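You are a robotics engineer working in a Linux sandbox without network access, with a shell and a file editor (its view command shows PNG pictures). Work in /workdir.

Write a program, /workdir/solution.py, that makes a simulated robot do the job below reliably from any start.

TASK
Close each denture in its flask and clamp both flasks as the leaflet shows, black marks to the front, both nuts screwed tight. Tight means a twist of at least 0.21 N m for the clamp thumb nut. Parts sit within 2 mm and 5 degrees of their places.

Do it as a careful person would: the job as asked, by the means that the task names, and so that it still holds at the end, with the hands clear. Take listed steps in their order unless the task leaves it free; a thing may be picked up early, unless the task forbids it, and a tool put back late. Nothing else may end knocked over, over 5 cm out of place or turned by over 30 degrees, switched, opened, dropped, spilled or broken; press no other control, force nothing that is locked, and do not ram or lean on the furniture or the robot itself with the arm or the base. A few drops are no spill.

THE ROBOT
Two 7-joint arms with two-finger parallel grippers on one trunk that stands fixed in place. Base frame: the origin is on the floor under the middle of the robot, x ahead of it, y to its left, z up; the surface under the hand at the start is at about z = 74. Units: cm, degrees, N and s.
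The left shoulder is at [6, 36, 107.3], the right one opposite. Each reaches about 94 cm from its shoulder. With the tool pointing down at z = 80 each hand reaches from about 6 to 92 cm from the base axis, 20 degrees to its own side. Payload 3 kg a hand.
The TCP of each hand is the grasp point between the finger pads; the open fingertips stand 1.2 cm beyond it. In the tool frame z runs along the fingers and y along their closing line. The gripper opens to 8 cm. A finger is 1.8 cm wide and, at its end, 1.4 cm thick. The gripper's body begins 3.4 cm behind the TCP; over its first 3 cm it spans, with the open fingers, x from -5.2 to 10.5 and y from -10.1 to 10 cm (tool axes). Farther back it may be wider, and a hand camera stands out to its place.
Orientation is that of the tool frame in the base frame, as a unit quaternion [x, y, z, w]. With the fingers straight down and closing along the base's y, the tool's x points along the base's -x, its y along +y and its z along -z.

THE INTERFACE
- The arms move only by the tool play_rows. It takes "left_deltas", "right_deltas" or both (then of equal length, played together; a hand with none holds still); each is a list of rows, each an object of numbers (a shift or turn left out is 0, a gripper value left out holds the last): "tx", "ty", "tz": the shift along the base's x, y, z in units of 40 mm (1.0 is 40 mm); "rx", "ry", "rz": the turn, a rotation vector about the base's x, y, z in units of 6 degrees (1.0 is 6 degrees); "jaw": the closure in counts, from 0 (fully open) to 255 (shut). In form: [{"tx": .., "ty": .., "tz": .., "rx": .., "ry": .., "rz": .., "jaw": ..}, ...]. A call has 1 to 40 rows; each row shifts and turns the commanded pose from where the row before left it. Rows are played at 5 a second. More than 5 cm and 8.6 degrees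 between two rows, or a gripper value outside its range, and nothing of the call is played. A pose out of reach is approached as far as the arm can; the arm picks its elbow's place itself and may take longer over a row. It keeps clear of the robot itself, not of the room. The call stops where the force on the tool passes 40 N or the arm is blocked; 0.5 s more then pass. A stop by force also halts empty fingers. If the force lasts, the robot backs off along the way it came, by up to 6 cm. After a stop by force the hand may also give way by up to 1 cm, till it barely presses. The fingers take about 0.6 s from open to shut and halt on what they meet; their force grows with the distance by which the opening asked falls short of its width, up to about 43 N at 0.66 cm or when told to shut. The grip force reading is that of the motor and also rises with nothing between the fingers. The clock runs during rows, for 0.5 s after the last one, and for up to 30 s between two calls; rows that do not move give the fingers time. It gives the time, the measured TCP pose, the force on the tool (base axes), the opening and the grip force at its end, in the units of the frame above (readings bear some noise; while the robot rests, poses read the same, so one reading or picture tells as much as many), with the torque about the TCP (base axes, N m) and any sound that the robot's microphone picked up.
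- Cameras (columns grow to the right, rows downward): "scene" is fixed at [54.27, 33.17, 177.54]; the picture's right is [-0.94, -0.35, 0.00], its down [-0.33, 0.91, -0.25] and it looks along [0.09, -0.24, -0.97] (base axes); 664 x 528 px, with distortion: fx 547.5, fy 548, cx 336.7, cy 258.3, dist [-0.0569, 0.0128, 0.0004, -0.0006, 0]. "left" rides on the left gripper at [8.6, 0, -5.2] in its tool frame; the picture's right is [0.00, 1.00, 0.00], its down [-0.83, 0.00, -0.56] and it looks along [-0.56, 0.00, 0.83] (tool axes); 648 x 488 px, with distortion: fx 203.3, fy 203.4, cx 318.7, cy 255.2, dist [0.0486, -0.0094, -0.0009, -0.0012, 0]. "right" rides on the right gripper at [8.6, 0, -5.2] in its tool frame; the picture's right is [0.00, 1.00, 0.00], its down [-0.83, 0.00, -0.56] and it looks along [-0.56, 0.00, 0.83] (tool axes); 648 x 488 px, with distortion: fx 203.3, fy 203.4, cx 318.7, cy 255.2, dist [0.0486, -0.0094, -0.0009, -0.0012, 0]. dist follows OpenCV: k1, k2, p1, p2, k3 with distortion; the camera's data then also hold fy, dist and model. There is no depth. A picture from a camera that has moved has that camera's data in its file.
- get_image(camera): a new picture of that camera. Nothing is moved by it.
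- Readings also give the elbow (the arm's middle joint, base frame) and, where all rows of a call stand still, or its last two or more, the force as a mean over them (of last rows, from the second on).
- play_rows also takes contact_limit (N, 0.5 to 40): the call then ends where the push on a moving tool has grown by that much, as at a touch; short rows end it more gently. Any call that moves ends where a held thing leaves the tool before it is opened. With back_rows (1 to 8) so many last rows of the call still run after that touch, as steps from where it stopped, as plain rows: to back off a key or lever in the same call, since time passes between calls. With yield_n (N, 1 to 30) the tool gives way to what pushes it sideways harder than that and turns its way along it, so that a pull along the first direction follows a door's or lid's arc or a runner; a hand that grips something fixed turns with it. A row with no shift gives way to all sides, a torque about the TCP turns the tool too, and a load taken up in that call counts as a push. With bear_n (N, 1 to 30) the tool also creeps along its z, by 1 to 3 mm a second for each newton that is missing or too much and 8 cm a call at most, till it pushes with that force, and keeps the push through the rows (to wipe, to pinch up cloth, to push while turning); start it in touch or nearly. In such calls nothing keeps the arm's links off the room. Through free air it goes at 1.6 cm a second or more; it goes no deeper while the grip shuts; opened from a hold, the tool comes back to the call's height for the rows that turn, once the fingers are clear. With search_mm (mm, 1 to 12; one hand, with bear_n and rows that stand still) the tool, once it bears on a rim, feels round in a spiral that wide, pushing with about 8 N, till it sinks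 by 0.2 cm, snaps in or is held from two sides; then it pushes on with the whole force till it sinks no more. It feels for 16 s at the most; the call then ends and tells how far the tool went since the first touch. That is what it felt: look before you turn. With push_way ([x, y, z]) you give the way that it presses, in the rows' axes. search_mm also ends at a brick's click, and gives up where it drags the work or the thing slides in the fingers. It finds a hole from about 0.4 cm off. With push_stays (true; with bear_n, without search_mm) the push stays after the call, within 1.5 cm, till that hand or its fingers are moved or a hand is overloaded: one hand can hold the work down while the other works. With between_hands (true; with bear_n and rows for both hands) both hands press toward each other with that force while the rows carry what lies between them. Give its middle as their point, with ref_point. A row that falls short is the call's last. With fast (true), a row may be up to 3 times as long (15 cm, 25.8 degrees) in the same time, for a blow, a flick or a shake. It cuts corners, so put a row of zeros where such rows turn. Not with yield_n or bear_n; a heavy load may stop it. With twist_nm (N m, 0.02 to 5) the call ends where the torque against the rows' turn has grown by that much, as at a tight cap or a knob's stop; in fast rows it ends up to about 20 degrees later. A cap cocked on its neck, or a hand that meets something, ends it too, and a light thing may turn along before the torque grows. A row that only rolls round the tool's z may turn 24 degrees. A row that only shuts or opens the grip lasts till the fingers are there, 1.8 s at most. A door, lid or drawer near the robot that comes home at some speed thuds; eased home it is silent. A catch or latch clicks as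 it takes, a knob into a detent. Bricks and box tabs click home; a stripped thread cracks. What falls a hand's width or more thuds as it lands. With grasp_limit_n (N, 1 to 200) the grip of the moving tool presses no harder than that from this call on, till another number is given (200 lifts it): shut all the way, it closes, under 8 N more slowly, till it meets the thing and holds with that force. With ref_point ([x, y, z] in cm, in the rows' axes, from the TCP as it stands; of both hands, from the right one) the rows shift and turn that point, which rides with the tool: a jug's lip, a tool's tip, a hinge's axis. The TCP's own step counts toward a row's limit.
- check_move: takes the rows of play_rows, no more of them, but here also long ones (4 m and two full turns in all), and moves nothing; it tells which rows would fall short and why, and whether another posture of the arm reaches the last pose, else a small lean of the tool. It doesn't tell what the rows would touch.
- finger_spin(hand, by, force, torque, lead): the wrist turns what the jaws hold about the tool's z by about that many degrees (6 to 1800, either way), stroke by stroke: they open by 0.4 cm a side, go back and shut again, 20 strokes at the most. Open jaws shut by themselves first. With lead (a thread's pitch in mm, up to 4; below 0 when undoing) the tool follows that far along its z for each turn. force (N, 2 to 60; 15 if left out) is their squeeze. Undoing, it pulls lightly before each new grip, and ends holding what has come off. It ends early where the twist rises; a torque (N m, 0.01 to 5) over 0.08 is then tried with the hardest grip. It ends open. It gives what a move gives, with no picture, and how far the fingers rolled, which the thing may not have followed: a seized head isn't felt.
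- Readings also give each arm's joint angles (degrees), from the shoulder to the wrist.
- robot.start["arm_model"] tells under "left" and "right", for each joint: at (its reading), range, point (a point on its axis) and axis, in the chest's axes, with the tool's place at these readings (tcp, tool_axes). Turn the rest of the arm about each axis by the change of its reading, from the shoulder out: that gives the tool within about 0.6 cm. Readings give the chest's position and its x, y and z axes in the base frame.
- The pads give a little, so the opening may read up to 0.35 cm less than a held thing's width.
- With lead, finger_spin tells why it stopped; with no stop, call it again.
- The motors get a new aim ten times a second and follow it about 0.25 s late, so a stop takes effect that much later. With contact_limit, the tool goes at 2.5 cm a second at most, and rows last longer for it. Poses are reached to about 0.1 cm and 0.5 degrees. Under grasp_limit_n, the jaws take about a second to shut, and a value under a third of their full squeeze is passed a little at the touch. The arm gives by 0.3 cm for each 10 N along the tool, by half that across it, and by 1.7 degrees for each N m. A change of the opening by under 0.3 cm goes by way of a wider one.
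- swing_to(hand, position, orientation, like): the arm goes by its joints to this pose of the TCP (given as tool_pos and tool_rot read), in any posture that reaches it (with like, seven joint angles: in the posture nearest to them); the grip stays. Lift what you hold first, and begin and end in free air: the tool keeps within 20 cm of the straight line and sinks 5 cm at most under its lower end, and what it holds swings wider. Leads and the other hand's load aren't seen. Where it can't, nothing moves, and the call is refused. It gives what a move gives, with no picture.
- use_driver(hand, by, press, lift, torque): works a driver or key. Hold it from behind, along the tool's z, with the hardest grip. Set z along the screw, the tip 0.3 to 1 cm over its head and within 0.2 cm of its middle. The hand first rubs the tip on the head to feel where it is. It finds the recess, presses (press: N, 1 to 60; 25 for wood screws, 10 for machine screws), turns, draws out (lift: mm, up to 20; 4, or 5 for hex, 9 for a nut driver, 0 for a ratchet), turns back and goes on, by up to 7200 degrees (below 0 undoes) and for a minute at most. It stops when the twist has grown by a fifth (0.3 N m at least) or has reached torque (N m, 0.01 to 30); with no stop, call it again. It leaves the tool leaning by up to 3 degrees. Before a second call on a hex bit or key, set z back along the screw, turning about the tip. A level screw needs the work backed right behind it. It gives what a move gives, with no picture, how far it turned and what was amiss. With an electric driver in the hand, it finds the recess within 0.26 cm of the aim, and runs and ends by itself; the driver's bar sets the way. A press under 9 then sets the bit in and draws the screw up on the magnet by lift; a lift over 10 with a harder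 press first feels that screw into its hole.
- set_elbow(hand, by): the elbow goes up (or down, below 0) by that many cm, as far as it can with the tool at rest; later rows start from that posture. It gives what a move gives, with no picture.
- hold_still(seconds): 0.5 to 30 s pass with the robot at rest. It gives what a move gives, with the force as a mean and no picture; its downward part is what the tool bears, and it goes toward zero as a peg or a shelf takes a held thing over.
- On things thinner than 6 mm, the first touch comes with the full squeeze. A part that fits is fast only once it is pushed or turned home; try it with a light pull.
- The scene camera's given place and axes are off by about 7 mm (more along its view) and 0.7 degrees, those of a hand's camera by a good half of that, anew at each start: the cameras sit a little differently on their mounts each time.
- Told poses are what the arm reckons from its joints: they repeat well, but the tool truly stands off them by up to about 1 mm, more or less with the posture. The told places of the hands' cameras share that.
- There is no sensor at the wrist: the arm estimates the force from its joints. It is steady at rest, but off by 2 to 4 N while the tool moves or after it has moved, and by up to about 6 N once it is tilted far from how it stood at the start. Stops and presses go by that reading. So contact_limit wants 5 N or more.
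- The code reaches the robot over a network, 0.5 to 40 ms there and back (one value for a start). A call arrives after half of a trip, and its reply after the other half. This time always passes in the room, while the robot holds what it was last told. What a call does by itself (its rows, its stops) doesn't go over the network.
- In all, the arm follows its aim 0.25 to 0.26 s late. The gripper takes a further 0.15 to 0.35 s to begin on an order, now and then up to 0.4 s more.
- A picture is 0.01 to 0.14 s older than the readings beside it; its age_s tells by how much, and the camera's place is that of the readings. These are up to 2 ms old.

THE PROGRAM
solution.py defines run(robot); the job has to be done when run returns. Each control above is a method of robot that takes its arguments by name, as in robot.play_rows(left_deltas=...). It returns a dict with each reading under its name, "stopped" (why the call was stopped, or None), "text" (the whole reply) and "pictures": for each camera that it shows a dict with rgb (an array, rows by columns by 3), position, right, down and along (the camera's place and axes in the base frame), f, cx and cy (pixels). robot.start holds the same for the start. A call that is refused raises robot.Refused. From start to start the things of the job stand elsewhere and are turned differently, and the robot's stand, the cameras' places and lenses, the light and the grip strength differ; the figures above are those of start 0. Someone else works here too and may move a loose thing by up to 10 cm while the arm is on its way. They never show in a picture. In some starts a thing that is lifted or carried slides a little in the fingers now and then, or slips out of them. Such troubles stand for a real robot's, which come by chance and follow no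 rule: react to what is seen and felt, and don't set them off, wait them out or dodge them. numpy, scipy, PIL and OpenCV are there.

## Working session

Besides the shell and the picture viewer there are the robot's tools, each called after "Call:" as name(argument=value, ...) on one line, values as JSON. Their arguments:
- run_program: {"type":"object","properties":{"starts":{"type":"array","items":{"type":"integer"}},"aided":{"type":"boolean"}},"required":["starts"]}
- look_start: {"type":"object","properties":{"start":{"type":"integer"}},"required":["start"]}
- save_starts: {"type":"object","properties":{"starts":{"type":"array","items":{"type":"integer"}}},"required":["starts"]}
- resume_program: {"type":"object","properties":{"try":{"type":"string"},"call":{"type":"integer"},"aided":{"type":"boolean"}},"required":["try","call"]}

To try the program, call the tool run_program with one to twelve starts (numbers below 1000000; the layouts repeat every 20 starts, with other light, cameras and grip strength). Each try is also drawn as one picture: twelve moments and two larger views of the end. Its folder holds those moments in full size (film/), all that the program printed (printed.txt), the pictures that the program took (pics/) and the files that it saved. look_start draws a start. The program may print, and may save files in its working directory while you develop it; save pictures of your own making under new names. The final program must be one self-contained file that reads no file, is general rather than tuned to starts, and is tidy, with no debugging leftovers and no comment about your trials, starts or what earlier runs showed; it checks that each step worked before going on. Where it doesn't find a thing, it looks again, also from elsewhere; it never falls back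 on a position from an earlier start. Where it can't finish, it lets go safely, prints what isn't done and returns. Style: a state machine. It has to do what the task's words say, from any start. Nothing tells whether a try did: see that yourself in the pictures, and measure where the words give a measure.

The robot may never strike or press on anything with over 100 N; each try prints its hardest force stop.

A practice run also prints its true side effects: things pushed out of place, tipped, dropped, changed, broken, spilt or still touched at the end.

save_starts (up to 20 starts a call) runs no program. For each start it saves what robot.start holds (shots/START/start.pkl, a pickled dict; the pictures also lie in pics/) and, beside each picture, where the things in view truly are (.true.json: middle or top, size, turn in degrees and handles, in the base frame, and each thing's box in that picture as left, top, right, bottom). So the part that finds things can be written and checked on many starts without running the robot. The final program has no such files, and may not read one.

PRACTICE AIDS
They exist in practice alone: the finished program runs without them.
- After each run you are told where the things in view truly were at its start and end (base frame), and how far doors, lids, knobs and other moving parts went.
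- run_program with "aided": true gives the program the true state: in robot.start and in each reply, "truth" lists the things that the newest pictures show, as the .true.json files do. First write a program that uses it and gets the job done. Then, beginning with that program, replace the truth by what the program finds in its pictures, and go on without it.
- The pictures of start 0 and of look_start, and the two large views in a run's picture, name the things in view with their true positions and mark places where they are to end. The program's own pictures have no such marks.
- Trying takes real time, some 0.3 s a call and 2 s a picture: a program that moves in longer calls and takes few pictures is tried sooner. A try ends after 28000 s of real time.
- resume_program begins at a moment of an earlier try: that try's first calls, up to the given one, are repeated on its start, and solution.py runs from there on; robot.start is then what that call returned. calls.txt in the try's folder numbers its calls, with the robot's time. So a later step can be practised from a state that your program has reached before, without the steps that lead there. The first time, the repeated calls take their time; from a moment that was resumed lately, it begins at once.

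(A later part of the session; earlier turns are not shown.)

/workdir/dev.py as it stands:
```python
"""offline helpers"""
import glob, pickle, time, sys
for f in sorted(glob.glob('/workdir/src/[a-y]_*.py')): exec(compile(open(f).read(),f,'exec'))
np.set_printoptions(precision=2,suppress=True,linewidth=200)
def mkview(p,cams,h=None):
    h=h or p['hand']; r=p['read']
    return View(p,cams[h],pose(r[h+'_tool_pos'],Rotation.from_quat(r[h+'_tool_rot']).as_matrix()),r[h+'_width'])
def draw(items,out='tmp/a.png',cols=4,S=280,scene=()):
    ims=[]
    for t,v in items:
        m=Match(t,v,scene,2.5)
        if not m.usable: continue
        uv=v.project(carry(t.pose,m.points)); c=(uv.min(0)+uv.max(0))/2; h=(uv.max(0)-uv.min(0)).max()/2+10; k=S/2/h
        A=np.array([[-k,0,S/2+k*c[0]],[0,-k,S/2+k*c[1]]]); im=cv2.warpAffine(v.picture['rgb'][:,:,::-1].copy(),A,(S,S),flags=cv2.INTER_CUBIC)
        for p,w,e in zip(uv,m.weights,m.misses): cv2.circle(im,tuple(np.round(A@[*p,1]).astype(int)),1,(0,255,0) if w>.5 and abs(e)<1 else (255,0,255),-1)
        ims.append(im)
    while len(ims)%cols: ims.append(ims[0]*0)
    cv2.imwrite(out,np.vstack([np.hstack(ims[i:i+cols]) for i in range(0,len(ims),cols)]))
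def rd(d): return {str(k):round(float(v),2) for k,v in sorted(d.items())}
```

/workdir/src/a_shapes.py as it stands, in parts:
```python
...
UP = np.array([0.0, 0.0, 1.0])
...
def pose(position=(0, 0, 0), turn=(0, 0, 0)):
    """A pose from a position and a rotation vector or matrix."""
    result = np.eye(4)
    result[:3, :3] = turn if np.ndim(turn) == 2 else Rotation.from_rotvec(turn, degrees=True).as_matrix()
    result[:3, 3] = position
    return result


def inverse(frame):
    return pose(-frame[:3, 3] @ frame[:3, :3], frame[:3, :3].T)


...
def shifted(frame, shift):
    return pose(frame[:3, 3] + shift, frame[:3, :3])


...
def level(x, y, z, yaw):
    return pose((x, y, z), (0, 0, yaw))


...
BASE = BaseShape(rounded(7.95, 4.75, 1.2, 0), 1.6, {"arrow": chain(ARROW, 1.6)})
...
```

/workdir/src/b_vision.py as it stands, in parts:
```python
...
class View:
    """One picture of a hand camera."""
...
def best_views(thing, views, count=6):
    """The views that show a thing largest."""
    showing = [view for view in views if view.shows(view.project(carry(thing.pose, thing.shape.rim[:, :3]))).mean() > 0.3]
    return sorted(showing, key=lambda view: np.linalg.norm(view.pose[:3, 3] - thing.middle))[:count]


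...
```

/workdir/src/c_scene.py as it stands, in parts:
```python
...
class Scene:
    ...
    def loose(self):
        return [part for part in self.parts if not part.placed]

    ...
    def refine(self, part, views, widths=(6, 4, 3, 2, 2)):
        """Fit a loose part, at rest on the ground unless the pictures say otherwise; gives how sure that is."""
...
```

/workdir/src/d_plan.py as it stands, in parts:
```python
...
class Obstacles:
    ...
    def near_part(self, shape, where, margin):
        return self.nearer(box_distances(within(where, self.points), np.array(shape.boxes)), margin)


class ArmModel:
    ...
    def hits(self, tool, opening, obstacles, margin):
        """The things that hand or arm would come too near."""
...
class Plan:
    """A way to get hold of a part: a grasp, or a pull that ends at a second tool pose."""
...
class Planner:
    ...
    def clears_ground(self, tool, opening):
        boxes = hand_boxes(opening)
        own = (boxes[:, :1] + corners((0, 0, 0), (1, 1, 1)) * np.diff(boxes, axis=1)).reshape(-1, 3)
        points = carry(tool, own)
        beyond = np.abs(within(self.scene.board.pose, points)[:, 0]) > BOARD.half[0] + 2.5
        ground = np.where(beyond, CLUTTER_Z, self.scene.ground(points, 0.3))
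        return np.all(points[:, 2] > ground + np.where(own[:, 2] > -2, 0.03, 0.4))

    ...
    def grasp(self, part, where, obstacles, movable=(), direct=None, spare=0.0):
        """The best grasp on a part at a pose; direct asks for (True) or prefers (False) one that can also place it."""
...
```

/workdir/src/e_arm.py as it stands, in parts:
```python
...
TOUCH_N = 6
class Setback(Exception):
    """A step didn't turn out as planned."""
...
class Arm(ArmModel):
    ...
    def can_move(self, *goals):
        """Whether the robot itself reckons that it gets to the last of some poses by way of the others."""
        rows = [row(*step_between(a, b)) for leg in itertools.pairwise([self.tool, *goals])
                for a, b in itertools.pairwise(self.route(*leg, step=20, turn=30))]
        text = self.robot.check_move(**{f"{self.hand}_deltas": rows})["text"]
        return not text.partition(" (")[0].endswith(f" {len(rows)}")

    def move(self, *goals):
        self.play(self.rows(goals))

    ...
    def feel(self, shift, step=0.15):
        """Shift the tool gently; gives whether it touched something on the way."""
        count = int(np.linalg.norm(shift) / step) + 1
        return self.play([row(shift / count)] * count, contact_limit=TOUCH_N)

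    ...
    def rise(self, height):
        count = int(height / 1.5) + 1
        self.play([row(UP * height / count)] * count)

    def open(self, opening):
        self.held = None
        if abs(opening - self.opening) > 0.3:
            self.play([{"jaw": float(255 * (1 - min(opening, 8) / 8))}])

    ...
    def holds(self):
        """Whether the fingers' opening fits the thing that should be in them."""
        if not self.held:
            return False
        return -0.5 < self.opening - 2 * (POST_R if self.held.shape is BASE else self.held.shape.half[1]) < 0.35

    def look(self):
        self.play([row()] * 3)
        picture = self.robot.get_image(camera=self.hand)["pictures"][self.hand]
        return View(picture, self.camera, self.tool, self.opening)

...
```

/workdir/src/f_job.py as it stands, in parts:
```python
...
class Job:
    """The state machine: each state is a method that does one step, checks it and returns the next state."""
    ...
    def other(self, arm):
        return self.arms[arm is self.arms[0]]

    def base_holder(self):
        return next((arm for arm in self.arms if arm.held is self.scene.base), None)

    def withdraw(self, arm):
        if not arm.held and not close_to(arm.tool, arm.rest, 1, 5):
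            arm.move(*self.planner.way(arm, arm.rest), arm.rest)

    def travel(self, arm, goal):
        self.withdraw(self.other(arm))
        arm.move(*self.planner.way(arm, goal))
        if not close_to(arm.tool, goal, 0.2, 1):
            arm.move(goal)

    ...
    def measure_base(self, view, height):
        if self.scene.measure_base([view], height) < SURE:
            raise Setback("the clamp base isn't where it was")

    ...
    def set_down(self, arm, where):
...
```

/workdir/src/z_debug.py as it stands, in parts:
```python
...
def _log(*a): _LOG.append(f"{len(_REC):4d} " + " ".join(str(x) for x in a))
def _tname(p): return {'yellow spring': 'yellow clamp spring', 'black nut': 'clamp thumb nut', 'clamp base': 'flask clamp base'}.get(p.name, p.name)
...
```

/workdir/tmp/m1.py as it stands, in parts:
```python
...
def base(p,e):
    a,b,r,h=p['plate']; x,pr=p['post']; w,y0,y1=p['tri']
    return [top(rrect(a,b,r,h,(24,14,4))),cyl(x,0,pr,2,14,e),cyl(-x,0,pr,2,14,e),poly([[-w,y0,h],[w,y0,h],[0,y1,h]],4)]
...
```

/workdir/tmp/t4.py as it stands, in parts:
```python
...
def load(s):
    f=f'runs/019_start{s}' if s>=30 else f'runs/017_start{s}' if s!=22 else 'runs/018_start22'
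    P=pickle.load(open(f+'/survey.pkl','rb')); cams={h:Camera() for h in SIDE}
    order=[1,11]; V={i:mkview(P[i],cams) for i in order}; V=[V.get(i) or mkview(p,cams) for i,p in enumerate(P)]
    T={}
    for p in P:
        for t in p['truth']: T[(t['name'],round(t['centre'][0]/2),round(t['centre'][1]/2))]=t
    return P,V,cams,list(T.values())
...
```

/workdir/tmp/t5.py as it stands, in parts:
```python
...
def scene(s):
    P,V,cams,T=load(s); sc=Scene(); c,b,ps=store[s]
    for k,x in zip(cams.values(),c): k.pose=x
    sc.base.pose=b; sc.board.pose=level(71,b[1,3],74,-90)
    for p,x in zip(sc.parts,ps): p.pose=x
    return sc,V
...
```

View /workdir/runs/021_start2/film.png

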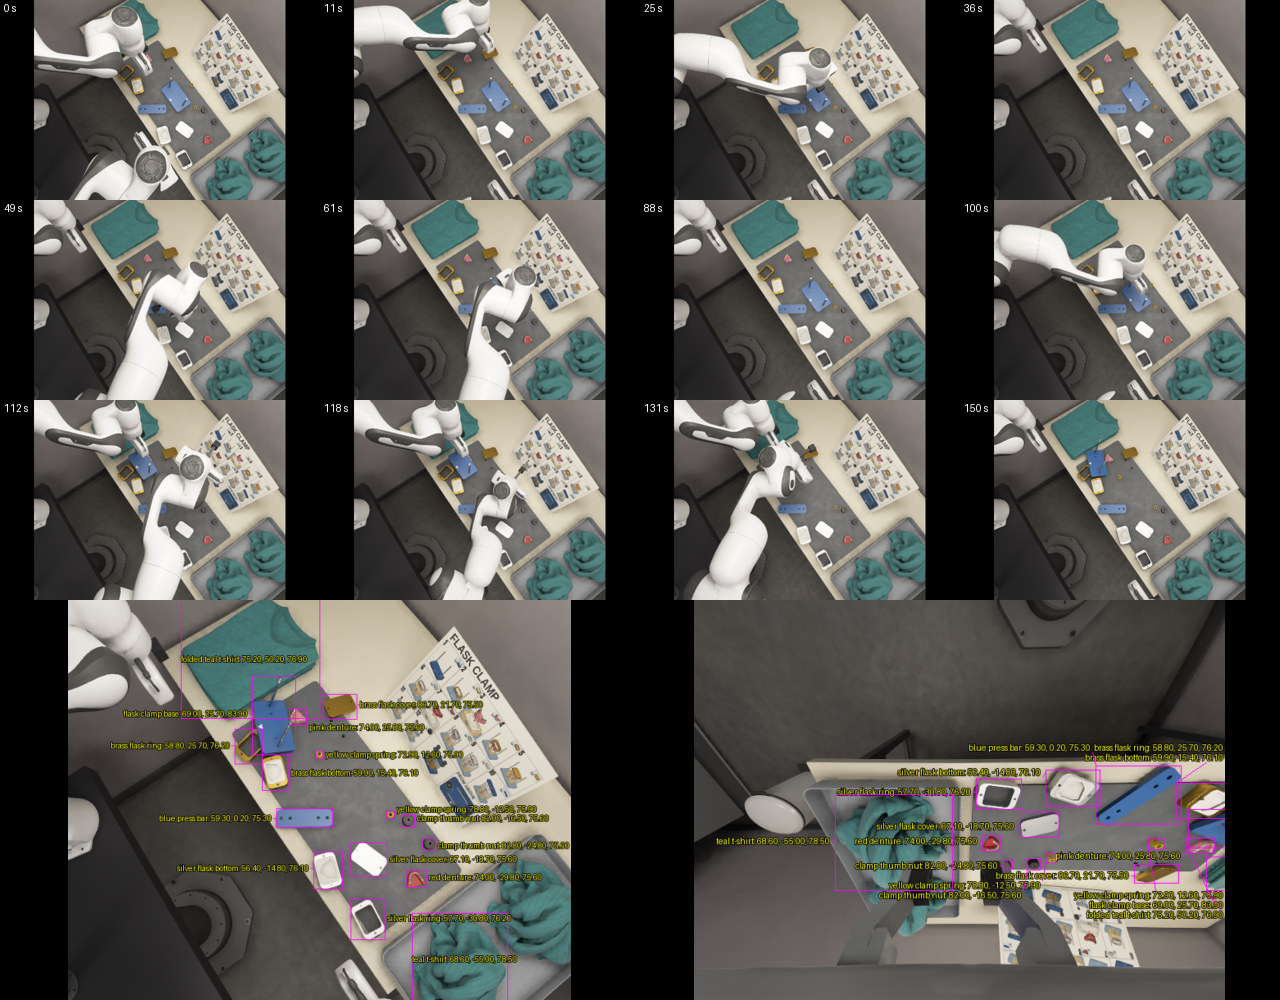

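```bash
cd /workdir && cat >> dev.py <<'E'

class Replay:
    """a finished try: rec, snapshots, and a Job restored at a snapshot"""
    def __init__(s,d):
        s.d=glob.glob('/workdir/runs/'+d)[0]; s.rec,s.snaps=pickle.load(open(s.d+'/rec.pkl','rb'))
        s.start=pickle.load(open('/workdir/shots/0/start.pkl','rb')); s.Refused=KeyError
    def picture(s,n):
        name,k,o=s.rec[n-1]; c=k['camera']; p=dict(o['pictures'][c]); p['rgb']=cv2.imread(glob.glob(f'{s.d}/pics/*_{c}.png').__class__(sorted(glob.glob(f'{s.d}/pics/*_{c}.png')))[sum(r[0]=='get_image' and r[1]['camera']==c for r in s.rec[:n])])[:,:,::-1].copy(); p['truth']=o.get('truth'); return p
    def job(s,n,name=None):
        k,name,st=[x for x in s.snaps if x[0]==n and (name is None or x[1].startswith(name))][0]
        j=Job(s); sc=j.scene; th=lambda i:None if i is None else sc.base if i<0 else sc.parts[i]
        for t,v in zip((sc.board,sc.base,*sc.parts),st['things']): t.pose,t.placed,t.front=v
        for a,(cp,g,h,hold,r) in zip(j.arms,st['arms']): a.camera.pose,a.camera.grey,a.held,a.hold,a.reading=cp,g,th(h),hold,r
        if st['plan']: i,a,t,o,e,d=st['plan']; j.plan=Plan(0,th(i),j.arms[a],t,o,e,direct=d)
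        j.seat=st['seat']
        if name.startswith('look'):
            j.arm=a=[a for a in j.arms if a.hand==name[5:]][0]; j.view=View(s.picture(n),a.camera,a.tool,a.opening)
        return j
    def looks(s):
        out=[]; state=None
        for n,name,st in s.snaps:
            if name.startswith('look'): out.append((n,state))
            else: state=name
        return out
    def show(s,a,b):
        for i in range(a,min(b,len(s.rec))+1):
            n,k,o=s.rec[i-1]
            if n in('get_image','check_move') or isinstance(o,str): print(i,n); continue
            h=k.get('hand') or [x for x in k if 'deltas' in x][0][:-7]
            e=(Rotation.from_quat(o[h+'_tool_rot'])*Rotation.from_quat([0,1,0,0]).inv()).as_euler('ZXY',degrees=True).round(1)
            print(i,h[0],len(k.get(h+'_deltas',[])),o['time_s'],o[h+'_tool_pos'],e,o[h+'_contact_force'],o[h+'_moment'],o[h+'_width'],'STOP'*bool(o['stopped']))
E
cat > tmp/a.py <<'E'
from dev import *
r=Replay('021_*'); r.show(54,62); print(r.looks())
E
./py tmp/a.py
```

```text
54 l 1 96.0 [73.99, 4.75, 92.93] [-0.5  0.1 -0.2] [0.5, -0.3, -0.4] [0.09, 0.02, 0.11] 3.03 
55 l 1 96.7 [73.93, 4.63, 92.92] [-0.5  0.1 -0.2] [1.3, 0.0, -0.4] [-0.07, 0.11, 0.16] 3.03 
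56 l 1 97.4 [73.98, 4.72, 92.92] [-0.5  0.1 -0.2] [0.9, 0.1, -0.4] [-0.1, 0.1, 0.18] 3.03 
57 l 11 100.1 [73.98, 4.69, 89.98] [-0.5  0.1 -0.2] [-0.1, 0.2, 2.2] [-0.02, -0.1, 0.14] 3.03 
58 l 1 101.4 [73.98, 4.7, 89.98] [-0.3 -0.1  0.1] [0.1, 0.2, 0.1] [-0.11, -0.25, 0.24] 0.75 
59 l 4 102.8 [73.95, 4.75, 94.87] [-0.5  1.1  0.2] [0.5, 1.0, -14.4] [0.67, 0.04, 0.0] 0.92 
60 l 7 105.5 [69.08, 27.65, 95.02] [-0.5  0.2  0.3] [-0.6, -0.6, -17.7] [0.77, -0.09, 0.1] 0.92 
61 r 30 112.1 [85.02, -1.28, 103.98] [-163.9    0.    30. ] [-1.2, 0.6, 0.1] [0.08, -0.2, -0.27] 7.99 
62 r 7 114.1 [84.98, -1.37, 81.41] [-163.7    0.1   30.2] [-0.1, -1.2, 0.5] [0.2, -0.02, 0.12] 7.99 
[(5, 'survey'), (8, 'survey'), (11, 'survey'), (14, 'survey'), (17, 'survey'), (20, 'survey'), (23, 'survey'), (28, 'survey'), (31, 'survey'), (34, 'survey'), (37, 'survey'), (40, 'survey'), (43, 'survey'), (46, 'survey'), (65, 'approach'), (72, 'grasp')]
```

```bash
cd /workdir && cat > tmp/a.py <<'E'
from dev import *
r=Replay('021_*')
for n in (65,72): print([t for t in r.picture(n)['truth'] if 'base' in t['name']], r.rec[n-2][2]['left_grip_force'], r.rec[n-2][2]['left_width'],r.rec[n-2][2]['time_s'])
E
./py tmp/a.py | cut -c1-400; grep -rhoE "g=4[0-9.]+|g=3[0-9.]+|g=5[0-9.]+" runs/*/printed.txt | sort | uniq -c | sort -rn | head -5
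```

```text
[{'name': 'flask clamp base', 'centre': [69.0, 22.4, 87.1], 'size': [16.0, 9.6, 16.5], 'yaw': -90.0, 'tilt': 7, 'foot_top_z': [77.9, 96.3]}] 37.0 0.95 116.7
[{'name': 'flask clamp base', 'centre': [69.1, 22.4, 87.1], 'size': [16.0, 9.6, 16.5], 'yaw': -90.0, 'tilt': 7, 'foot_top_z': [77.9, 96.3]}] 36.7 0.95 125.7
      4 g=42.9
      4 g=42.8
      2 g=43.1
      1 g=43.2
      1 g=43.0
```

```bash
cd /workdir && cat > tmp/ed.py <<'E'
def ed(f,*pairs):
    import glob
    f=glob.glob(f'/workdir/src/{f}_*.py')[0]; s=open(f).read()
    for a,b in zip(pairs[::2],pairs[1::2]):
        if isinstance(a,tuple):
            i=s.index(a[0]); j=s.index(a[1],i+1) if a[1] else len(s); s=s[:i]+b+s[j:]
        else:
            assert s.count(a)==1,(s.count(a),a); s=s.replace(a,b)
    open(f,'w').write(s)
E
cat > tmp/a.py <<'E'
from tmp.ed import ed
ed('d','''            for yaw in range(0, 360, 30) if room > 1.2 else ():''','''            own_side = arm.side * (spot[1] - self.scene.base.pose[1, 3]) > 0
            for yaw in range(0, 360, 30) if room > 1.2 and (own_side or not all(each.held for each in self.arms)) else ():''',
('''        for _, where, tool in sorted(options, key=lambda option: option[0]):
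            free''','''    def stranded'''),'''        free = (option for option in sorted(options, key=lambda option: option[0])
                if not now.near_part(shape, option[1], 1.2) and not arm.hits(option[2], 2 * shape.half[1] + 1.2, now, 0.6)
                and self.clears_ground(option[2], 8.0))
        tried, fallback = set(), None
        for _, where, tool in free:
            key = (where if shape.symmetry else where[:, 3]).tobytes()
            if key not in tried:
                tried.add(key)
                if self.grasp(part, where, later, direct=True, spare=0.5):
                    return tool
                if fallback is None and self.grasp(part, where, later, spare=1.0):
                    fallback = tool
        return fallback

''')
ed('e','def feel(self, shift, step=0.15):','def feel(self, shift, step=0.15, limit=TOUCH_N):','contact_limit=TOUCH_N','contact_limit=limit',
'''def lower(self, z, step=0.15):
        return self.feel((z - self.tool[2, 3]) * UP, step)''','''def lower(self, z, step=0.15, limit=TOUCH_N):
        return self.feel((z - self.tool[2, 3]) * UP, step, limit)''','''half[1]) < 0.35''','''half[1]) < 0.5''')
ed('f','arm.rise(5)\n        arm.move(shifted(arm.tool, (-5, 23 *','arm.rise(7)\n        arm.move(shifted(arm.tool, (-5, 24 *',
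'''        arm.lower(tool[2, 3] - 1)
''','''        if thing is self.scene.base:
            arm.lower(tool[2, 3], limit=25)
        else:
            arm.lower(tool[2, 3] - 1)
''','self.travel(arm, shifted(tool, 1.5 * UP))','self.travel(arm, shifted(tool, (7 if thing is self.scene.base else 1.5) * UP))',
('''        undone = [f"the''','''
    # Helpers'''),'''        if self.scene.loose():
            print("Not done: not in the clamp are", ", ".join(part.name for part in self.scene.loose()))
        print("Both flasks are closed and clamped." if len(self.tight) >= 3 else "Not done: the nuts aren't both tight.")
''')
ed('z',"and 'as was asked' not in l]","and not l.startswith('stop' if n == 'play_rows' else 'stops')]")
E
./py tmp/a.py; EXTRA="MOST_SETBACKS=2" ./build
```

```text
1553 solution.py
```

Call:
run_program(starts=[2], aided=true)

```text
start 2: the program ran to its end; ended at 244 s after 147 calls; force stops 0; side effects: none; picture: runs/022_start2/film.png
truly, at the start (base frame, cm): brass flask bottom middle [59.9, 15.4, 76.1], turned 70.0 degrees; pink denture middle [73.5, 26.0, 75.6], turned -90.0 degrees; brass flask ring middle [58.8, 25.7, 76.2], turned 12.0 degrees; brass flask cover middle [86.7, 21.7, 75.5], turned 166.0 degrees; silver flask bottom middle [56.4, -14.8, 76.1], turned -110.0 degrees; red denture middle [74.0, -29.8, 75.6], turned 158.0 degrees; silver flask ring middle [57.7, -30.8, 76.2], turned 82.0 degrees; silver flask cover middle [67.1, -18.7, 75.6], turned 108.0 degrees; blue press bar middle [59.3, 0.2, 75.3], turned 146.0 degrees; yellow clamp spring middle [78.8, -12.5, 75.9], turned -109.0 degrees; yellow clamp spring middle [85.0, -1.3, 75.9], turned -157.0 degrees; clamp thumb nut middle [82.0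, -16.5, 75.6], turned -90.0 degrees; clamp thumb nut middle [82.8, -24.8, 75.6], turned 126.0 degrees; flask clamp base middle [74.0, -1.5, 83.0], turned -90.0 degrees; grey parts board middle [71.0, -1.5, 75.0], turned -90.0 degrees
truly, at the end (base frame, cm): brass flask bottom middle [66.6, -1.4, 77.4], turned -90.0 degrees; pink denture middle [73.5, 26.0, 75.6], turned -90.0 degrees; brass flask ring middle [58.8, 25.7, 76.2], turned 12.0 degrees; brass flask cover middle [86.7, 21.7, 75.5], turned 167.0 degrees; silver flask bottom middle [56.4, -14.8, 76.1], turned -110.0 degrees; red denture middle [74.0, -29.8, 75.6], turned 158.0 degrees; silver flask ring middle [57.7, -30.8, 76.2], turned 82.0 degrees; silver flask cover middle [67.1, -18.7, 75.6], turned 108.0 degrees; blue press bar middle [59.3, 0.2, 75.3], turned 146.0 degrees; yellow clamp spring middle [78.8, -12.5, 75.9], turned -109.0 degrees; yellow clamp spring middle [76.1, -19.2, 75.9], turned -173.0 degrees; clamp thumb nut middle [83.2, -8.9, 75.6], turned -87.0 degrees; clamp thumb nut middle [82.8, -24.8, 75.6], turned 126.0 degrees; teal t-shirt middle [68.6, -55.0, 78.5], its own corners (two of the hem, then the upper outer ends) [[73.0, -41.4, 74.6], [70.4, -55.0, 74.5], [60.9, -46.4, 74.7], [76.5, -48.0, 74.5]], the middle of its top edge [67.7, -69.0, 75.3], 13% lying open; folded teal t-shirt middle [75.2, 50.2, 76.9], turned -89.0 degrees; folded teal t-shirt middle [75.7, 50.7, 74.9], turned -91.0 degrees
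Setback: the clamp base isn't where it was
Setback: the clamp base isn't where it was
Setback: the clamp base isn't where it was
Not done: not in the clamp are brass flask bottom, pink denture, brass flask ring, brass flask cover, silver flask bottom, red denture, silver flask ring, silver flask cover, blue press bar, yellow spring, yellow spring, black nut, black nut
Not done: the nuts aren't both tight.
```

```bash
cd /workdir && tail -n +17 $(ls -d runs/* | tail -1)/log.txt | cut -c1-200
```

```text
  47 CHOOSE yellow spring [85.  -1.3 75.9] c109 right  yrp[-164.    0.   30.] [-0.  -0.   2.2] o3.3 ['clamp base']  f0.0 -> lift_base
  47 lift_base cpu21
  53   lower touch=False above=0.10 F=[0.0, -0.8, -0.3]
  61   seen ERR [-0.11 -0.   -0.  ] yaw 0.0 tilt 0.0/0 true [85.0, -1.3, 75.9]
  63   lower touch=False above=0.10 F=[-1.1, 0.7, 1.5]
  67   hold [-1.26  0.01  2.01] pitch 31.5 w1.73 s0.72 ERR [-0.25 -0.   -0.17] yaw -0.0 tilt 1.5/0 true [85.1, -1.4, 77.9]
  67 park cpu22
  70   lower touch=True above=0.89 F=[-1.3, -0.5, 2.1]
  74 CHOOSE brass flask bottom [59.9 15.4 75.8] c11 left  yrp[70.  0.  0.] [-0.4  0.   1.7] o7.4 [] direct f12.5 -> return_base
  74 return_base cpu22
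  78   lower touch=False above=1.52 F=[-5.1, 17.9, 13.0]
  81 CHOOSE brass flask bottom [59.9 15.4 75.8] c11 left  yrp[70.  0.  0.] [-0.4  0.   1.7] o7.4 [] direct f12.5 -> approach
  86   seen ERR [0.15 0.1  0.02] yaw -0.3 tilt 0.1/0 true [59.9, 15.4, 76.1]
  88   lower touch=False above=0.04 F=[1.1, 1.8, -0.7]
  92   hold [-0.45 -0.11  1.72] pitch 0.3 w5.78 s0.87 ERR [0.14 0.22 0.02] yaw -0.3 tilt 0.1/0 true [60.0, 15.3, 78.1]
  96   hold [-0.35 -0.1   1.77] pitch 0.2 w5.78 s0.83 ERR [-0.06 -0.07 -0.06] yaw -0.3 tilt 7.1/7 true [66.6, -1.3, 79.9]
  96   base s0.39 ERR [-0.45 -2.32  0.05] yaw 0.6 tilt 0.0/0 true [74.4, 0.8, 83.0]
  96 SETBACK the clamp base isn't where it was
  96 recover cpu23
  96 park cpu23
  99   lower touch=True above=1.02 F=[-1.2, -0.1, -4.5]
 104   check 6 right hand would fall short: row 5, 6 (row 5: the arm would meet the other arm; short by 9.5 cm and 16.0 degrees; no clear posture reaches the last pose from here)
 104 CHOOSE brass flask bottom [62.1 11.  75.8] c10 right  yrp[90.  0. -0.] [0.4 0.  1.7] o7.4 [] direct f12.5 -> choose
 105 CHOOSE brass flask bottom [62.1 11.  75.8] c11 left  yrp[-90.  -0.   0.] [-0.4  0.   1.7] o7.4 [] direct f12.5 -> approach
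 109   seen ERR [-0.14 -0.08 -0.  ] yaw -0.1 tilt 0.0/0 true [62.2, 11.1, 76.1]
 112   lower touch=False above=-0.04 F=[-0.4, -1.2, -0.4]
 116   hold [-0.35 -0.11  1.64] pitch 0.5 w5.78 s0.85 ERR [-0.09 -0.06 -0.03] yaw -0.1 tilt 0.6/0 true [62.0, 11.1, 78.1]
 120   hold [-0.36 -0.11  1.65] pitch 0.4 w5.78 s0.86 ERR [-0.16 -0.09 -0.02] yaw -0.1 tilt 7.2/7 true [66.7, -1.4, 79.9]
 120   base s0.39 ERR [-0.45 -2.32  0.05] yaw 0.6 tilt 0.0/0 true [74.4, 0.8, 83.0]
 120 SETBACK the clamp base isn't where it was
 120 recover cpu24
 120 park cpu24
 123   lower touch=True above=1.05 F=[-1.2, 0.1, -4.7]
 128 CHOOSE brass flask bottom [62.  11.  75.8] c11 left  yrp[-90.  -0.  -0.] [-0.4 -0.   1.7] o7.4 [] direct f12.5 -> approach
 132   seen ERR [-0.09 -0.1  -0.01] yaw -0.1 tilt 0.1/0 true [62.1, 11.1, 76.1]
 135   lower touch=False above=0.02 F=[0.6, 0.8, 2.1]
 139   hold [-0.41 -0.08  1.67] pitch 0.8 w5.81 s0.89 ERR [-0.09 -0.07  0.02] yaw -0.2 tilt 0.6/0 true [62.0, 11.1, 78.1]
 143   hold [-0.46 -0.11  1.7 ] pitch 0.8 w5.81 s0.89 ERR [-0.1  -0.11 -0.  ] yaw -0.3 tilt 6.9/7 true [66.6, -1.4, 80.0]
 143   base s0.38 ERR [-0.45 -2.32  0.05] yaw 0.6 tilt 0.0/0 true [74.4, 0.8, 83.0]
 143 SETBACK the clamp base isn't where it was
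 143 finish cpu24
 144   lower touch=True above=3.90 F=[1.7, -0.3, -3.7]
 147 end cpu24
```

```bash
cd /workdir && cat > tmp/a.py <<'E'
from tmp.ed import ed
ed('b','HELD = np.array([0.5, 0.05,','HELD = np.array([0.5, 0.15,')
ed('d','''def hand_boxes(''','''def tipped(base, side):
    """Poses of the base as its end on one side is raised, till its weight hangs nearly under that post."""
    end = np.sign(side * base[1, 0])
    edge = pose((-end * BASE.half[0], 0, 0))
    return [base @ edge @ pose(turn=(0, -end * angle, 0)) @ inverse(edge) for angle in np.linspace(0, 12, 9)]


def hand_boxes(''')
ed('f','''        arm.rise(7)
        arm.move(shifted(arm.tool, (-5, 24 * arm.side, 0)))
        if not arm.holds():
            raise Setback("the clamp base isn't in the fingers")
        return self.approach''','''        arm.move(*(where @ inverse(arm.hold) for where in tipped(base.pose, arm.side)))
        arm.rise(4)
        arm.move(shifted(arm.tool, (-5, 27 * arm.side, 0)))
        if not arm.holds():
            raise Setback("the clamp base isn't in the fingers")
        return self.choose''',
('''        self.set_down(self.base_holder()''','''    def approach'''),'''        arm = self.base_holder()
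        tools = [where @ inverse(arm.hold) for where in tipped(self.scene.base.pose, arm.side)[::-1]]
        self.travel(arm, shifted(tools[0], 4 * UP))
        arm.move(shifted(tools[0], UP), *tools)
        arm.open(3)
        arm.rise(4)
        self.measure_base(arm.look(), BASE.height)
        return self.choose

''',
'''        self.set_down(arm, tool @ arm.hold)
        view = arm.look()
        if not self.scene.refine(part, [view], ''','''        self.travel(arm, shifted(tool, 1.5 * UP))
        arm.lower(tool[2, 3] - 1)
        arm.open(arm.opening + 1.2)
        part.pose = tool @ arm.hold
        arm.rise(4)
        if not self.scene.refine(part, [arm.look()], ''',
'''        if not plan.arm.can_move(''','''        self.withdraw(self.other(plan.arm))
        if not plan.arm.can_move(''')
ed('z',"_TRUTH[:] = o['truth']","""
                busy = [_tname(j.plan.part) for j in _J if j.plan and j.plan.part.pose is not None and (j.plan.arm.held or j.plan.part.placed)] + ['flask clamp base']
                for t in o['truth']:
                    old = _SEEN.setdefault(t['name'], [])
                    if all(np.linalg.norm(np.subtract(t['centre'], c)) > .7 for c in old):
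                        if len(old) >= (2 if 'clamp' in t['name'] else 1) and t['name'] not in busy and 'shirt' not in t['name'] and _SNAP[-1][1] not in ('park', 'pull'): _log('MOVED', t['name'], old[-2:], '->', t['centre'])
                        old.append(t['centre'])
                _TRUTH[:] = o['truth']""","_J = []","_J = []; _SEEN = {}")
E
./py tmp/a.py; EXTRA="MOST_SETBACKS=3" ./build
```

```text
1565 solution.py
```

Call:
run_program(starts=[2], aided=true)

```text
start 2: the program ran to its end; ended at 464 s after 317 calls; force stops 0; side effects: none; picture: runs/023_start2/film.png
truly, at the start (base frame, cm): brass flask bottom middle [59.9, 15.4, 76.1], turned 70.0 degrees; pink denture middle [73.5, 26.0, 75.6], turned -90.0 degrees; brass flask ring middle [58.8, 25.7, 76.2], turned 12.0 degrees; brass flask cover middle [86.7, 21.7, 75.5], turned 166.0 degrees; silver flask bottom middle [56.4, -14.8, 76.1], turned -110.0 degrees; red denture middle [74.0, -29.8, 75.6], turned 158.0 degrees; silver flask ring middle [57.7, -30.8, 76.2], turned 82.0 degrees; silver flask cover middle [67.1, -18.7, 75.6], turned 108.0 degrees; blue press bar middle [59.3, 0.2, 75.3], turned 146.0 degrees; yellow clamp spring middle [78.8, -12.5, 75.9], turned -109.0 degrees; yellow clamp spring middle [85.0, -1.3, 75.9], turned -157.0 degrees; clamp thumb nut middle [82.0, -16.5, 75.6], turned -90.0 degrees; clamp thumb nut middle [82.8, -24.8, 75.6], turned 126.0 degrees; flask clamp base middle [74.0, -1.5, 83.0], turned -90.0 degrees; grey parts board middle [71.0, -1.5, 75.0], turned -90.0 degrees
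truly, at the end (base frame, cm): brass flask bottom middle [74.0, -1.3, 77.8], turned -90.0 degrees; pink denture middle [64.0, 10.5, 75.6], turned -89.0 degrees; brass flask ring middle [58.8, 25.7, 76.2], turned 12.0 degrees; brass flask cover middle [86.7, 21.7, 75.5], turned 167.0 degrees; silver flask bottom middle [56.4, -14.8, 76.1], turned -110.0 degrees; red denture middle [74.0, -29.8, 75.6], turned 158.0 degrees; silver flask ring middle [57.7, -30.8, 76.2], turned 82.0 degrees; silver flask cover middle [67.1, -18.7, 75.6], turned 108.0 degrees; blue press bar middle [59.3, 0.2, 75.3], turned 146.0 degrees; yellow clamp spring middle [78.8, -12.5, 75.9], turned -109.0 degrees; yellow clamp spring middle [76.2, -21.0, 75.9], turned -175.0 degrees; clamp thumb nut middle [82.0, -16.5, 75.6], turned -90.0 degrees; clamp thumb nut middle [82.8, -24.8, 75.6], turned 126.0 degrees; teal t-shirt middle [68.6, -55.0, 78.5], its own corners (two of the hem, then the upper outer ends) [[73.0, -41.4, 74.6], [70.4, -55.0, 74.5], [60.9, -46.4, 74.7], [76.5, -48.0, 74.5]], the middle of its top edge [67.7, -69.0, 75.3], 13% lying open; folded teal t-shirt middle [75.2, 50.2, 76.9], turned -89.0 degrees; folded teal t-shirt middle [75.7, 50.7, 74.9], turned -91.0 degrees
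Setback: the left arm stopped: stopped in row 1 (left hand): the held thing left the tool; the commanded pose is now the measured one
Setback: the left arm stopped: stopped in row 2 (left hand): the held thing left the tool; the commanded pose is now the measured one
Not done: not in the clamp are pink denture, brass flask ring, brass flask cover, silver flask bottom, red denture, silver flask ring, silver flask cover, blue press bar, yellow spring, yellow spring, black nut, black nut
Not done: the nuts aren't both tight.
```

```bash
cd /workdir && grep -v "^ *[0-9]*     " $(ls -d runs/* | tail -1)/log.txt | grep -v "touch=False above=-\?0.[01]" | cut -c1-170
```

```text
   0 survey cpu1
  46   base s0.85 ERR [-0.05  0.02  0.05] yaw -0.2 tilt 0.0/0 true [74.0, -1.5, 83.0]
  47 CHOOSE yellow spring [85.  -1.3 75.9] c108 right  yrp[-162.    0.   30.] [0.  0.  2.2] o3.3 ['clamp base']  f0.0 -> lift_base
  47 lift_base cpu18
  58 CHOOSE yellow spring [85.  -1.3 75.9] c108 right  yrp[-162.    0.   30.] [0.  0.  2.2] o3.3 ['clamp base']  f0.0 -> approach
  63   seen ERR [-0.14 -0.01 -0.  ] yaw 0.0 tilt 0.0/0 true [85.0, -1.3, 75.9]
  70   hold [-1.36  0.05  2.04] pitch 31.1 w1.73 s0.72 ERR [-0.21 -0.02 -0.18] yaw -0.0 tilt 1.1/1 true [85.0, -1.3, 77.8]
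  70 park cpu18
  73   lower touch=True above=0.89 F=[-1.3, -1.1, 2.7]
  77 CHOOSE brass flask bottom [59.9 15.5 75.8] c11 left  yrp[70.  0. -0.] [-0.4  0.   1.7] o7.4 [] direct f13.4 -> return_base
  77 return_base cpu19
  84   base s0.89 ERR [-0.01  0.01  0.05] yaw -0.1 tilt 0.0/0 true [74.1, -1.2, 83.0]
  85 CHOOSE brass flask bottom [59.9 15.5 75.8] c11 left  yrp[70.  0. -0.] [-0.4  0.   1.7] o7.4 [] direct f13.4 -> approach
  90   seen ERR [0.12 0.11 0.01] yaw -0.2 tilt 0.1/0 true [59.9, 15.4, 76.1]
  97   hold [-0.52 -0.07  1.73] pitch 0.5 w5.78 s0.87 ERR [ 0.17  0.16 -0.05] yaw -0.3 tilt 0.1/0 true [59.9, 15.4, 78.1]
 101   hold [-0.43 -0.1   1.76] pitch 0.4 w5.78 s0.85 ERR [-0.1 -0.1 -0.1] yaw -0.1 tilt 7.1/7 true [66.7, -1.0, 80.0]
 101   base s0.83 ERR [-0.14 -0.03  0.05] yaw -0.1 tilt 0.0/0 true [74.1, -1.2, 83.0]
 105   lower touch=True above=0.62 F=[0.6, -0.7, -1.8]
 110   base s0.80 ERR [-0.12 -0.01  0.05] yaw -0.1 tilt 0.0/0 true [74.1, -1.2, 83.0]
 110   CHECK brass flask bottom [ 0.08  0.01  0.08  0.78  0.16 -0.2 ] s0.91 ERR [-0.02  0.01 -0.02] yaw -0.3 tilt 0.8/0 true [74.0, -1.3, 77.8]
 111 CHOOSE pink denture [73.5 26.  75.9] c11 left  yrp[-89.  -3.   1.] [-0.1  0.   1.9] o5.5 [] direct f0.0 -> approach
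 116   seen ERR [0.05 0.21 0.45] yaw -2.0 tilt 8.6/0 true [73.5, 26.0, 75.6]
 117 CHOOSE pink denture [73.5 26.2 76.1] c11 left  yrp[-92.  -9.  -1.] [-0.1 -0.   1.9] o5.5 [] direct f0.0 -> approach
 120   seen ERR [0.   0.19 0.47] yaw -1.1 tilt 5.9/0 true [73.5, 26.0, 75.6]
 126   hold [ 0.16 -0.1   1.8 ] pitch 1.8 w3.71 s0.85 ERR [-0.03  0.57  0.56] yaw -1.7 tilt 5.4/1 true [73.5, 25.9, 77.6]
 126 park cpu20
 129   lower touch=True above=1.66 F=[0.8, -0.6, 0.9]
 134 CHOOSE pink denture [74.  26.2 75.6] c11 left  yrp[-86.  -0.  -0.] [-0.1  0.   1.9] o5.5 [] direct f0.0 -> approach
 138   seen ERR [0.   0.16 0.39] yaw -1.3 tilt 6.6/0 true [74.1, 26.4, 75.6]
 139 CHOOSE pink denture [74.1 26.6 76. ] c11 left  yrp[-91.  -6.  -2.] [-0.1  0.   1.9] o5.5 [] direct f0.0 -> approach
 142   seen ERR [0.01 0.25 0.51] yaw -0.3 tilt 6.2/0 true [74.1, 26.4, 75.6]
 152   hold [ 0.12 -0.1   1.83] pitch 0.8 w3.6 s0.85 ERR [0.   0.59 0.6 ] yaw -0.7 tilt 5.6/1 true [74.0, 26.3, 77.6]
 152 park cpu20
 155   lower touch=True above=1.72 F=[0.4, 0.9, 2.3]
 160 CHOOSE pink denture [74.  26.3 75.6] c11 left  yrp[-87.  -0.  -0.] [-0.1  0.   1.9] o5.5 [] direct f0.0 -> approach
 164   seen ERR [-0.03  0.24  0.41] yaw -1.4 tilt 6.6/0 true [74.1, 26.4, 75.6]
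 165 CHOOSE pink denture [74.1 26.6 76. ] c11 left  yrp[-92.  -6.  -2.] [-0.1  0.   1.9] o5.5 [] direct f0.0 -> approach
 168   seen ERR [-0.01  0.34  0.52] yaw -0.8 tilt 6.3/0 true [74.1, 26.4, 75.6]
 171 SETBACK the left arm stopped: stopped in row 1 (left hand): the held thing left the tool; the commanded pose is now the measured one
 171 recover cpu21
 171 survey cpu21
 215   base s0.84 ERR [-0.08  0.03  0.05] yaw -0.2 tilt 0.0/0 true [74.1, -1.2, 83.0]
 217 CHOOSE pink denture [73.1 26.6 75.9] c11 left  yrp[-91.  -3.   0.] [-0.1  0.   1.9] o5.5 [] direct f0.0 -> approach
 222   seen ERR [-0.02  0.28  0.44] yaw -2.1 tilt 8.1/0 true [73.1, 26.5, 75.6]
 223 CHOOSE pink denture [73.1 26.8 76. ] c11 left  yrp[-93.  -8.  -1.] [-0.1  0.   1.9] o5.5 [] direct f0.0 -> approach
 226   seen ERR [-0.03  0.3   0.51] yaw -0.6 tilt 6.0/0 true [73.1, 26.5, 75.6]
 230 SETBACK the left arm stopped: stopped in row 2 (left hand): the held thing left the tool; the commanded pose is now the measured one
 230 recover cpu32
 231 survey cpu32
 234 MOVED pink denture [[73.5, 25.9, 77.6], [74.1, 26.4, 75.6]] -> [71.9, 26.7, 75.6]
 275   base s0.82 ERR [-0.06  0.01  0.05] yaw -0.2 tilt 0.0/0 true [74.1, -1.2, 83.0]
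 277 CHOOSE pink denture [71.9 26.7 75.8] c11 left  yrp[-95.  -4.   3.] [-0.1 -0.   1.9] o5.5 [] direct f0.0 -> approach
 282   seen ERR [0.04 0.15 0.43] yaw -2.0 tilt 7.3/0 true [71.9, 26.7, 75.6]
 283 CHOOSE pink denture [71.9 26.9 76. ] c11 left  yrp[-98.  -7.  -1.] [-0.1  0.   1.9] o5.5 [] direct f0.0 -> approach
 286   seen ERR [0.02 0.21 0.47] yaw -0.8 tilt 5.0/0 true [71.9, 26.7, 75.6]
 294   hold [ 0.09 -0.09  1.87] pitch 0.6 w3.67 s0.85 ERR [0.05 0.45 0.49] yaw -1.0 tilt 4.9/0 true [71.8, 26.7, 77.6]
 298   hold [ 0.22 -0.14  1.74] pitch 1.4 w3.67 s0.86 ERR [-0.15  0.56  0.6 ] yaw -0.7 tilt 7.7/12 true [68.5, -1.6, 80.5]
 298   base s0.83 ERR [-0.14 -0.05  0.05] yaw -0.2 tilt 0.0/0 true [74.1, -1.2, 83.0]
 304   lower touch=True above=1.57 F=[0.2, -1.0, 2.3]
 306 park cpu44
 309   lower touch=True above=1.74 F=[1.2, 0.3, 1.5]
 315 CHOOSE pink denture [64.  10.5 75.6] c10 right  yrp[91.  0. -0.] [0.1 0.  1.9] o5.5 [] direct f0.0 -> approach
 315   seen ERR [-0.01 -0.04  0.  ] yaw 0.1 tilt 0.0/0 true [64.0, 10.5, 75.6]
 315 finish cpu45
 317 end cpu45
```

```bash
cd /workdir && cat > tmp/a.py <<'E'
from dev import *
r=Replay('023_*'); it=[]
for n in (116,126,298,315):
    j=r.job(n,'look') if n!=315 else r.job([k for k,s in r.looks()][-1],'look'); p=j.scene.parts[1]
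    t=[t for t in j.view.picture['truth'] if t['name']=='pink denture'][0]; print(t)
    p.pose=level(*t['centre'][:2],t['centre'][2]-.8,t['yaw']); it.append((p,j.view))
J=r.job(46,'choose'); V=[]
for n,s in r.looks()[:14]:
    j=r.job(n,'look'); j.view.camera=J.arms[j.arms.index(j.arm)].camera; V.append(j.view)
for i,c,y in ((1,(73.5,26),-90),(5,(74,-29.8),158)):
    p=J.scene.parts[i]; p.pose=level(*c,74.8,y)
    W=V+[r.job(n,'look').view for n,s in r.looks()[14:21]]
    it+=[(p,v) for v in best_views(p,W,4)]
draw(it,S=360)
E
./py tmp/a.py
```

```text
{'name': 'pink denture', 'centre': [73.5, 26.0, 75.6], 'size': [5.2, 4.0, 1.6], 'yaw': -90.0, 'tilt': 0, 'foot_top_z': [74.8, 76.4]}
{'name': 'pink denture', 'centre': [73.5, 25.9, 77.6], 'size': [5.2, 4.0, 1.6], 'yaw': -90.0, 'tilt': 1, 'foot_top_z': [76.8, 78.4]}
{'name': 'pink denture', 'centre': [68.5, -1.6, 80.5], 'size': [5.2, 4.0, 1.6], 'yaw': -90.0, 'tilt': 12, 'foot_top_z': [79.2, 81.8]}
{'name': 'pink denture', 'centre': [64.0, 10.5, 75.6], 'size': [5.2, 4.0, 1.6], 'yaw': -89.0, 'tilt': 0, 'foot_top_z': [74.8, 76.4]}
```

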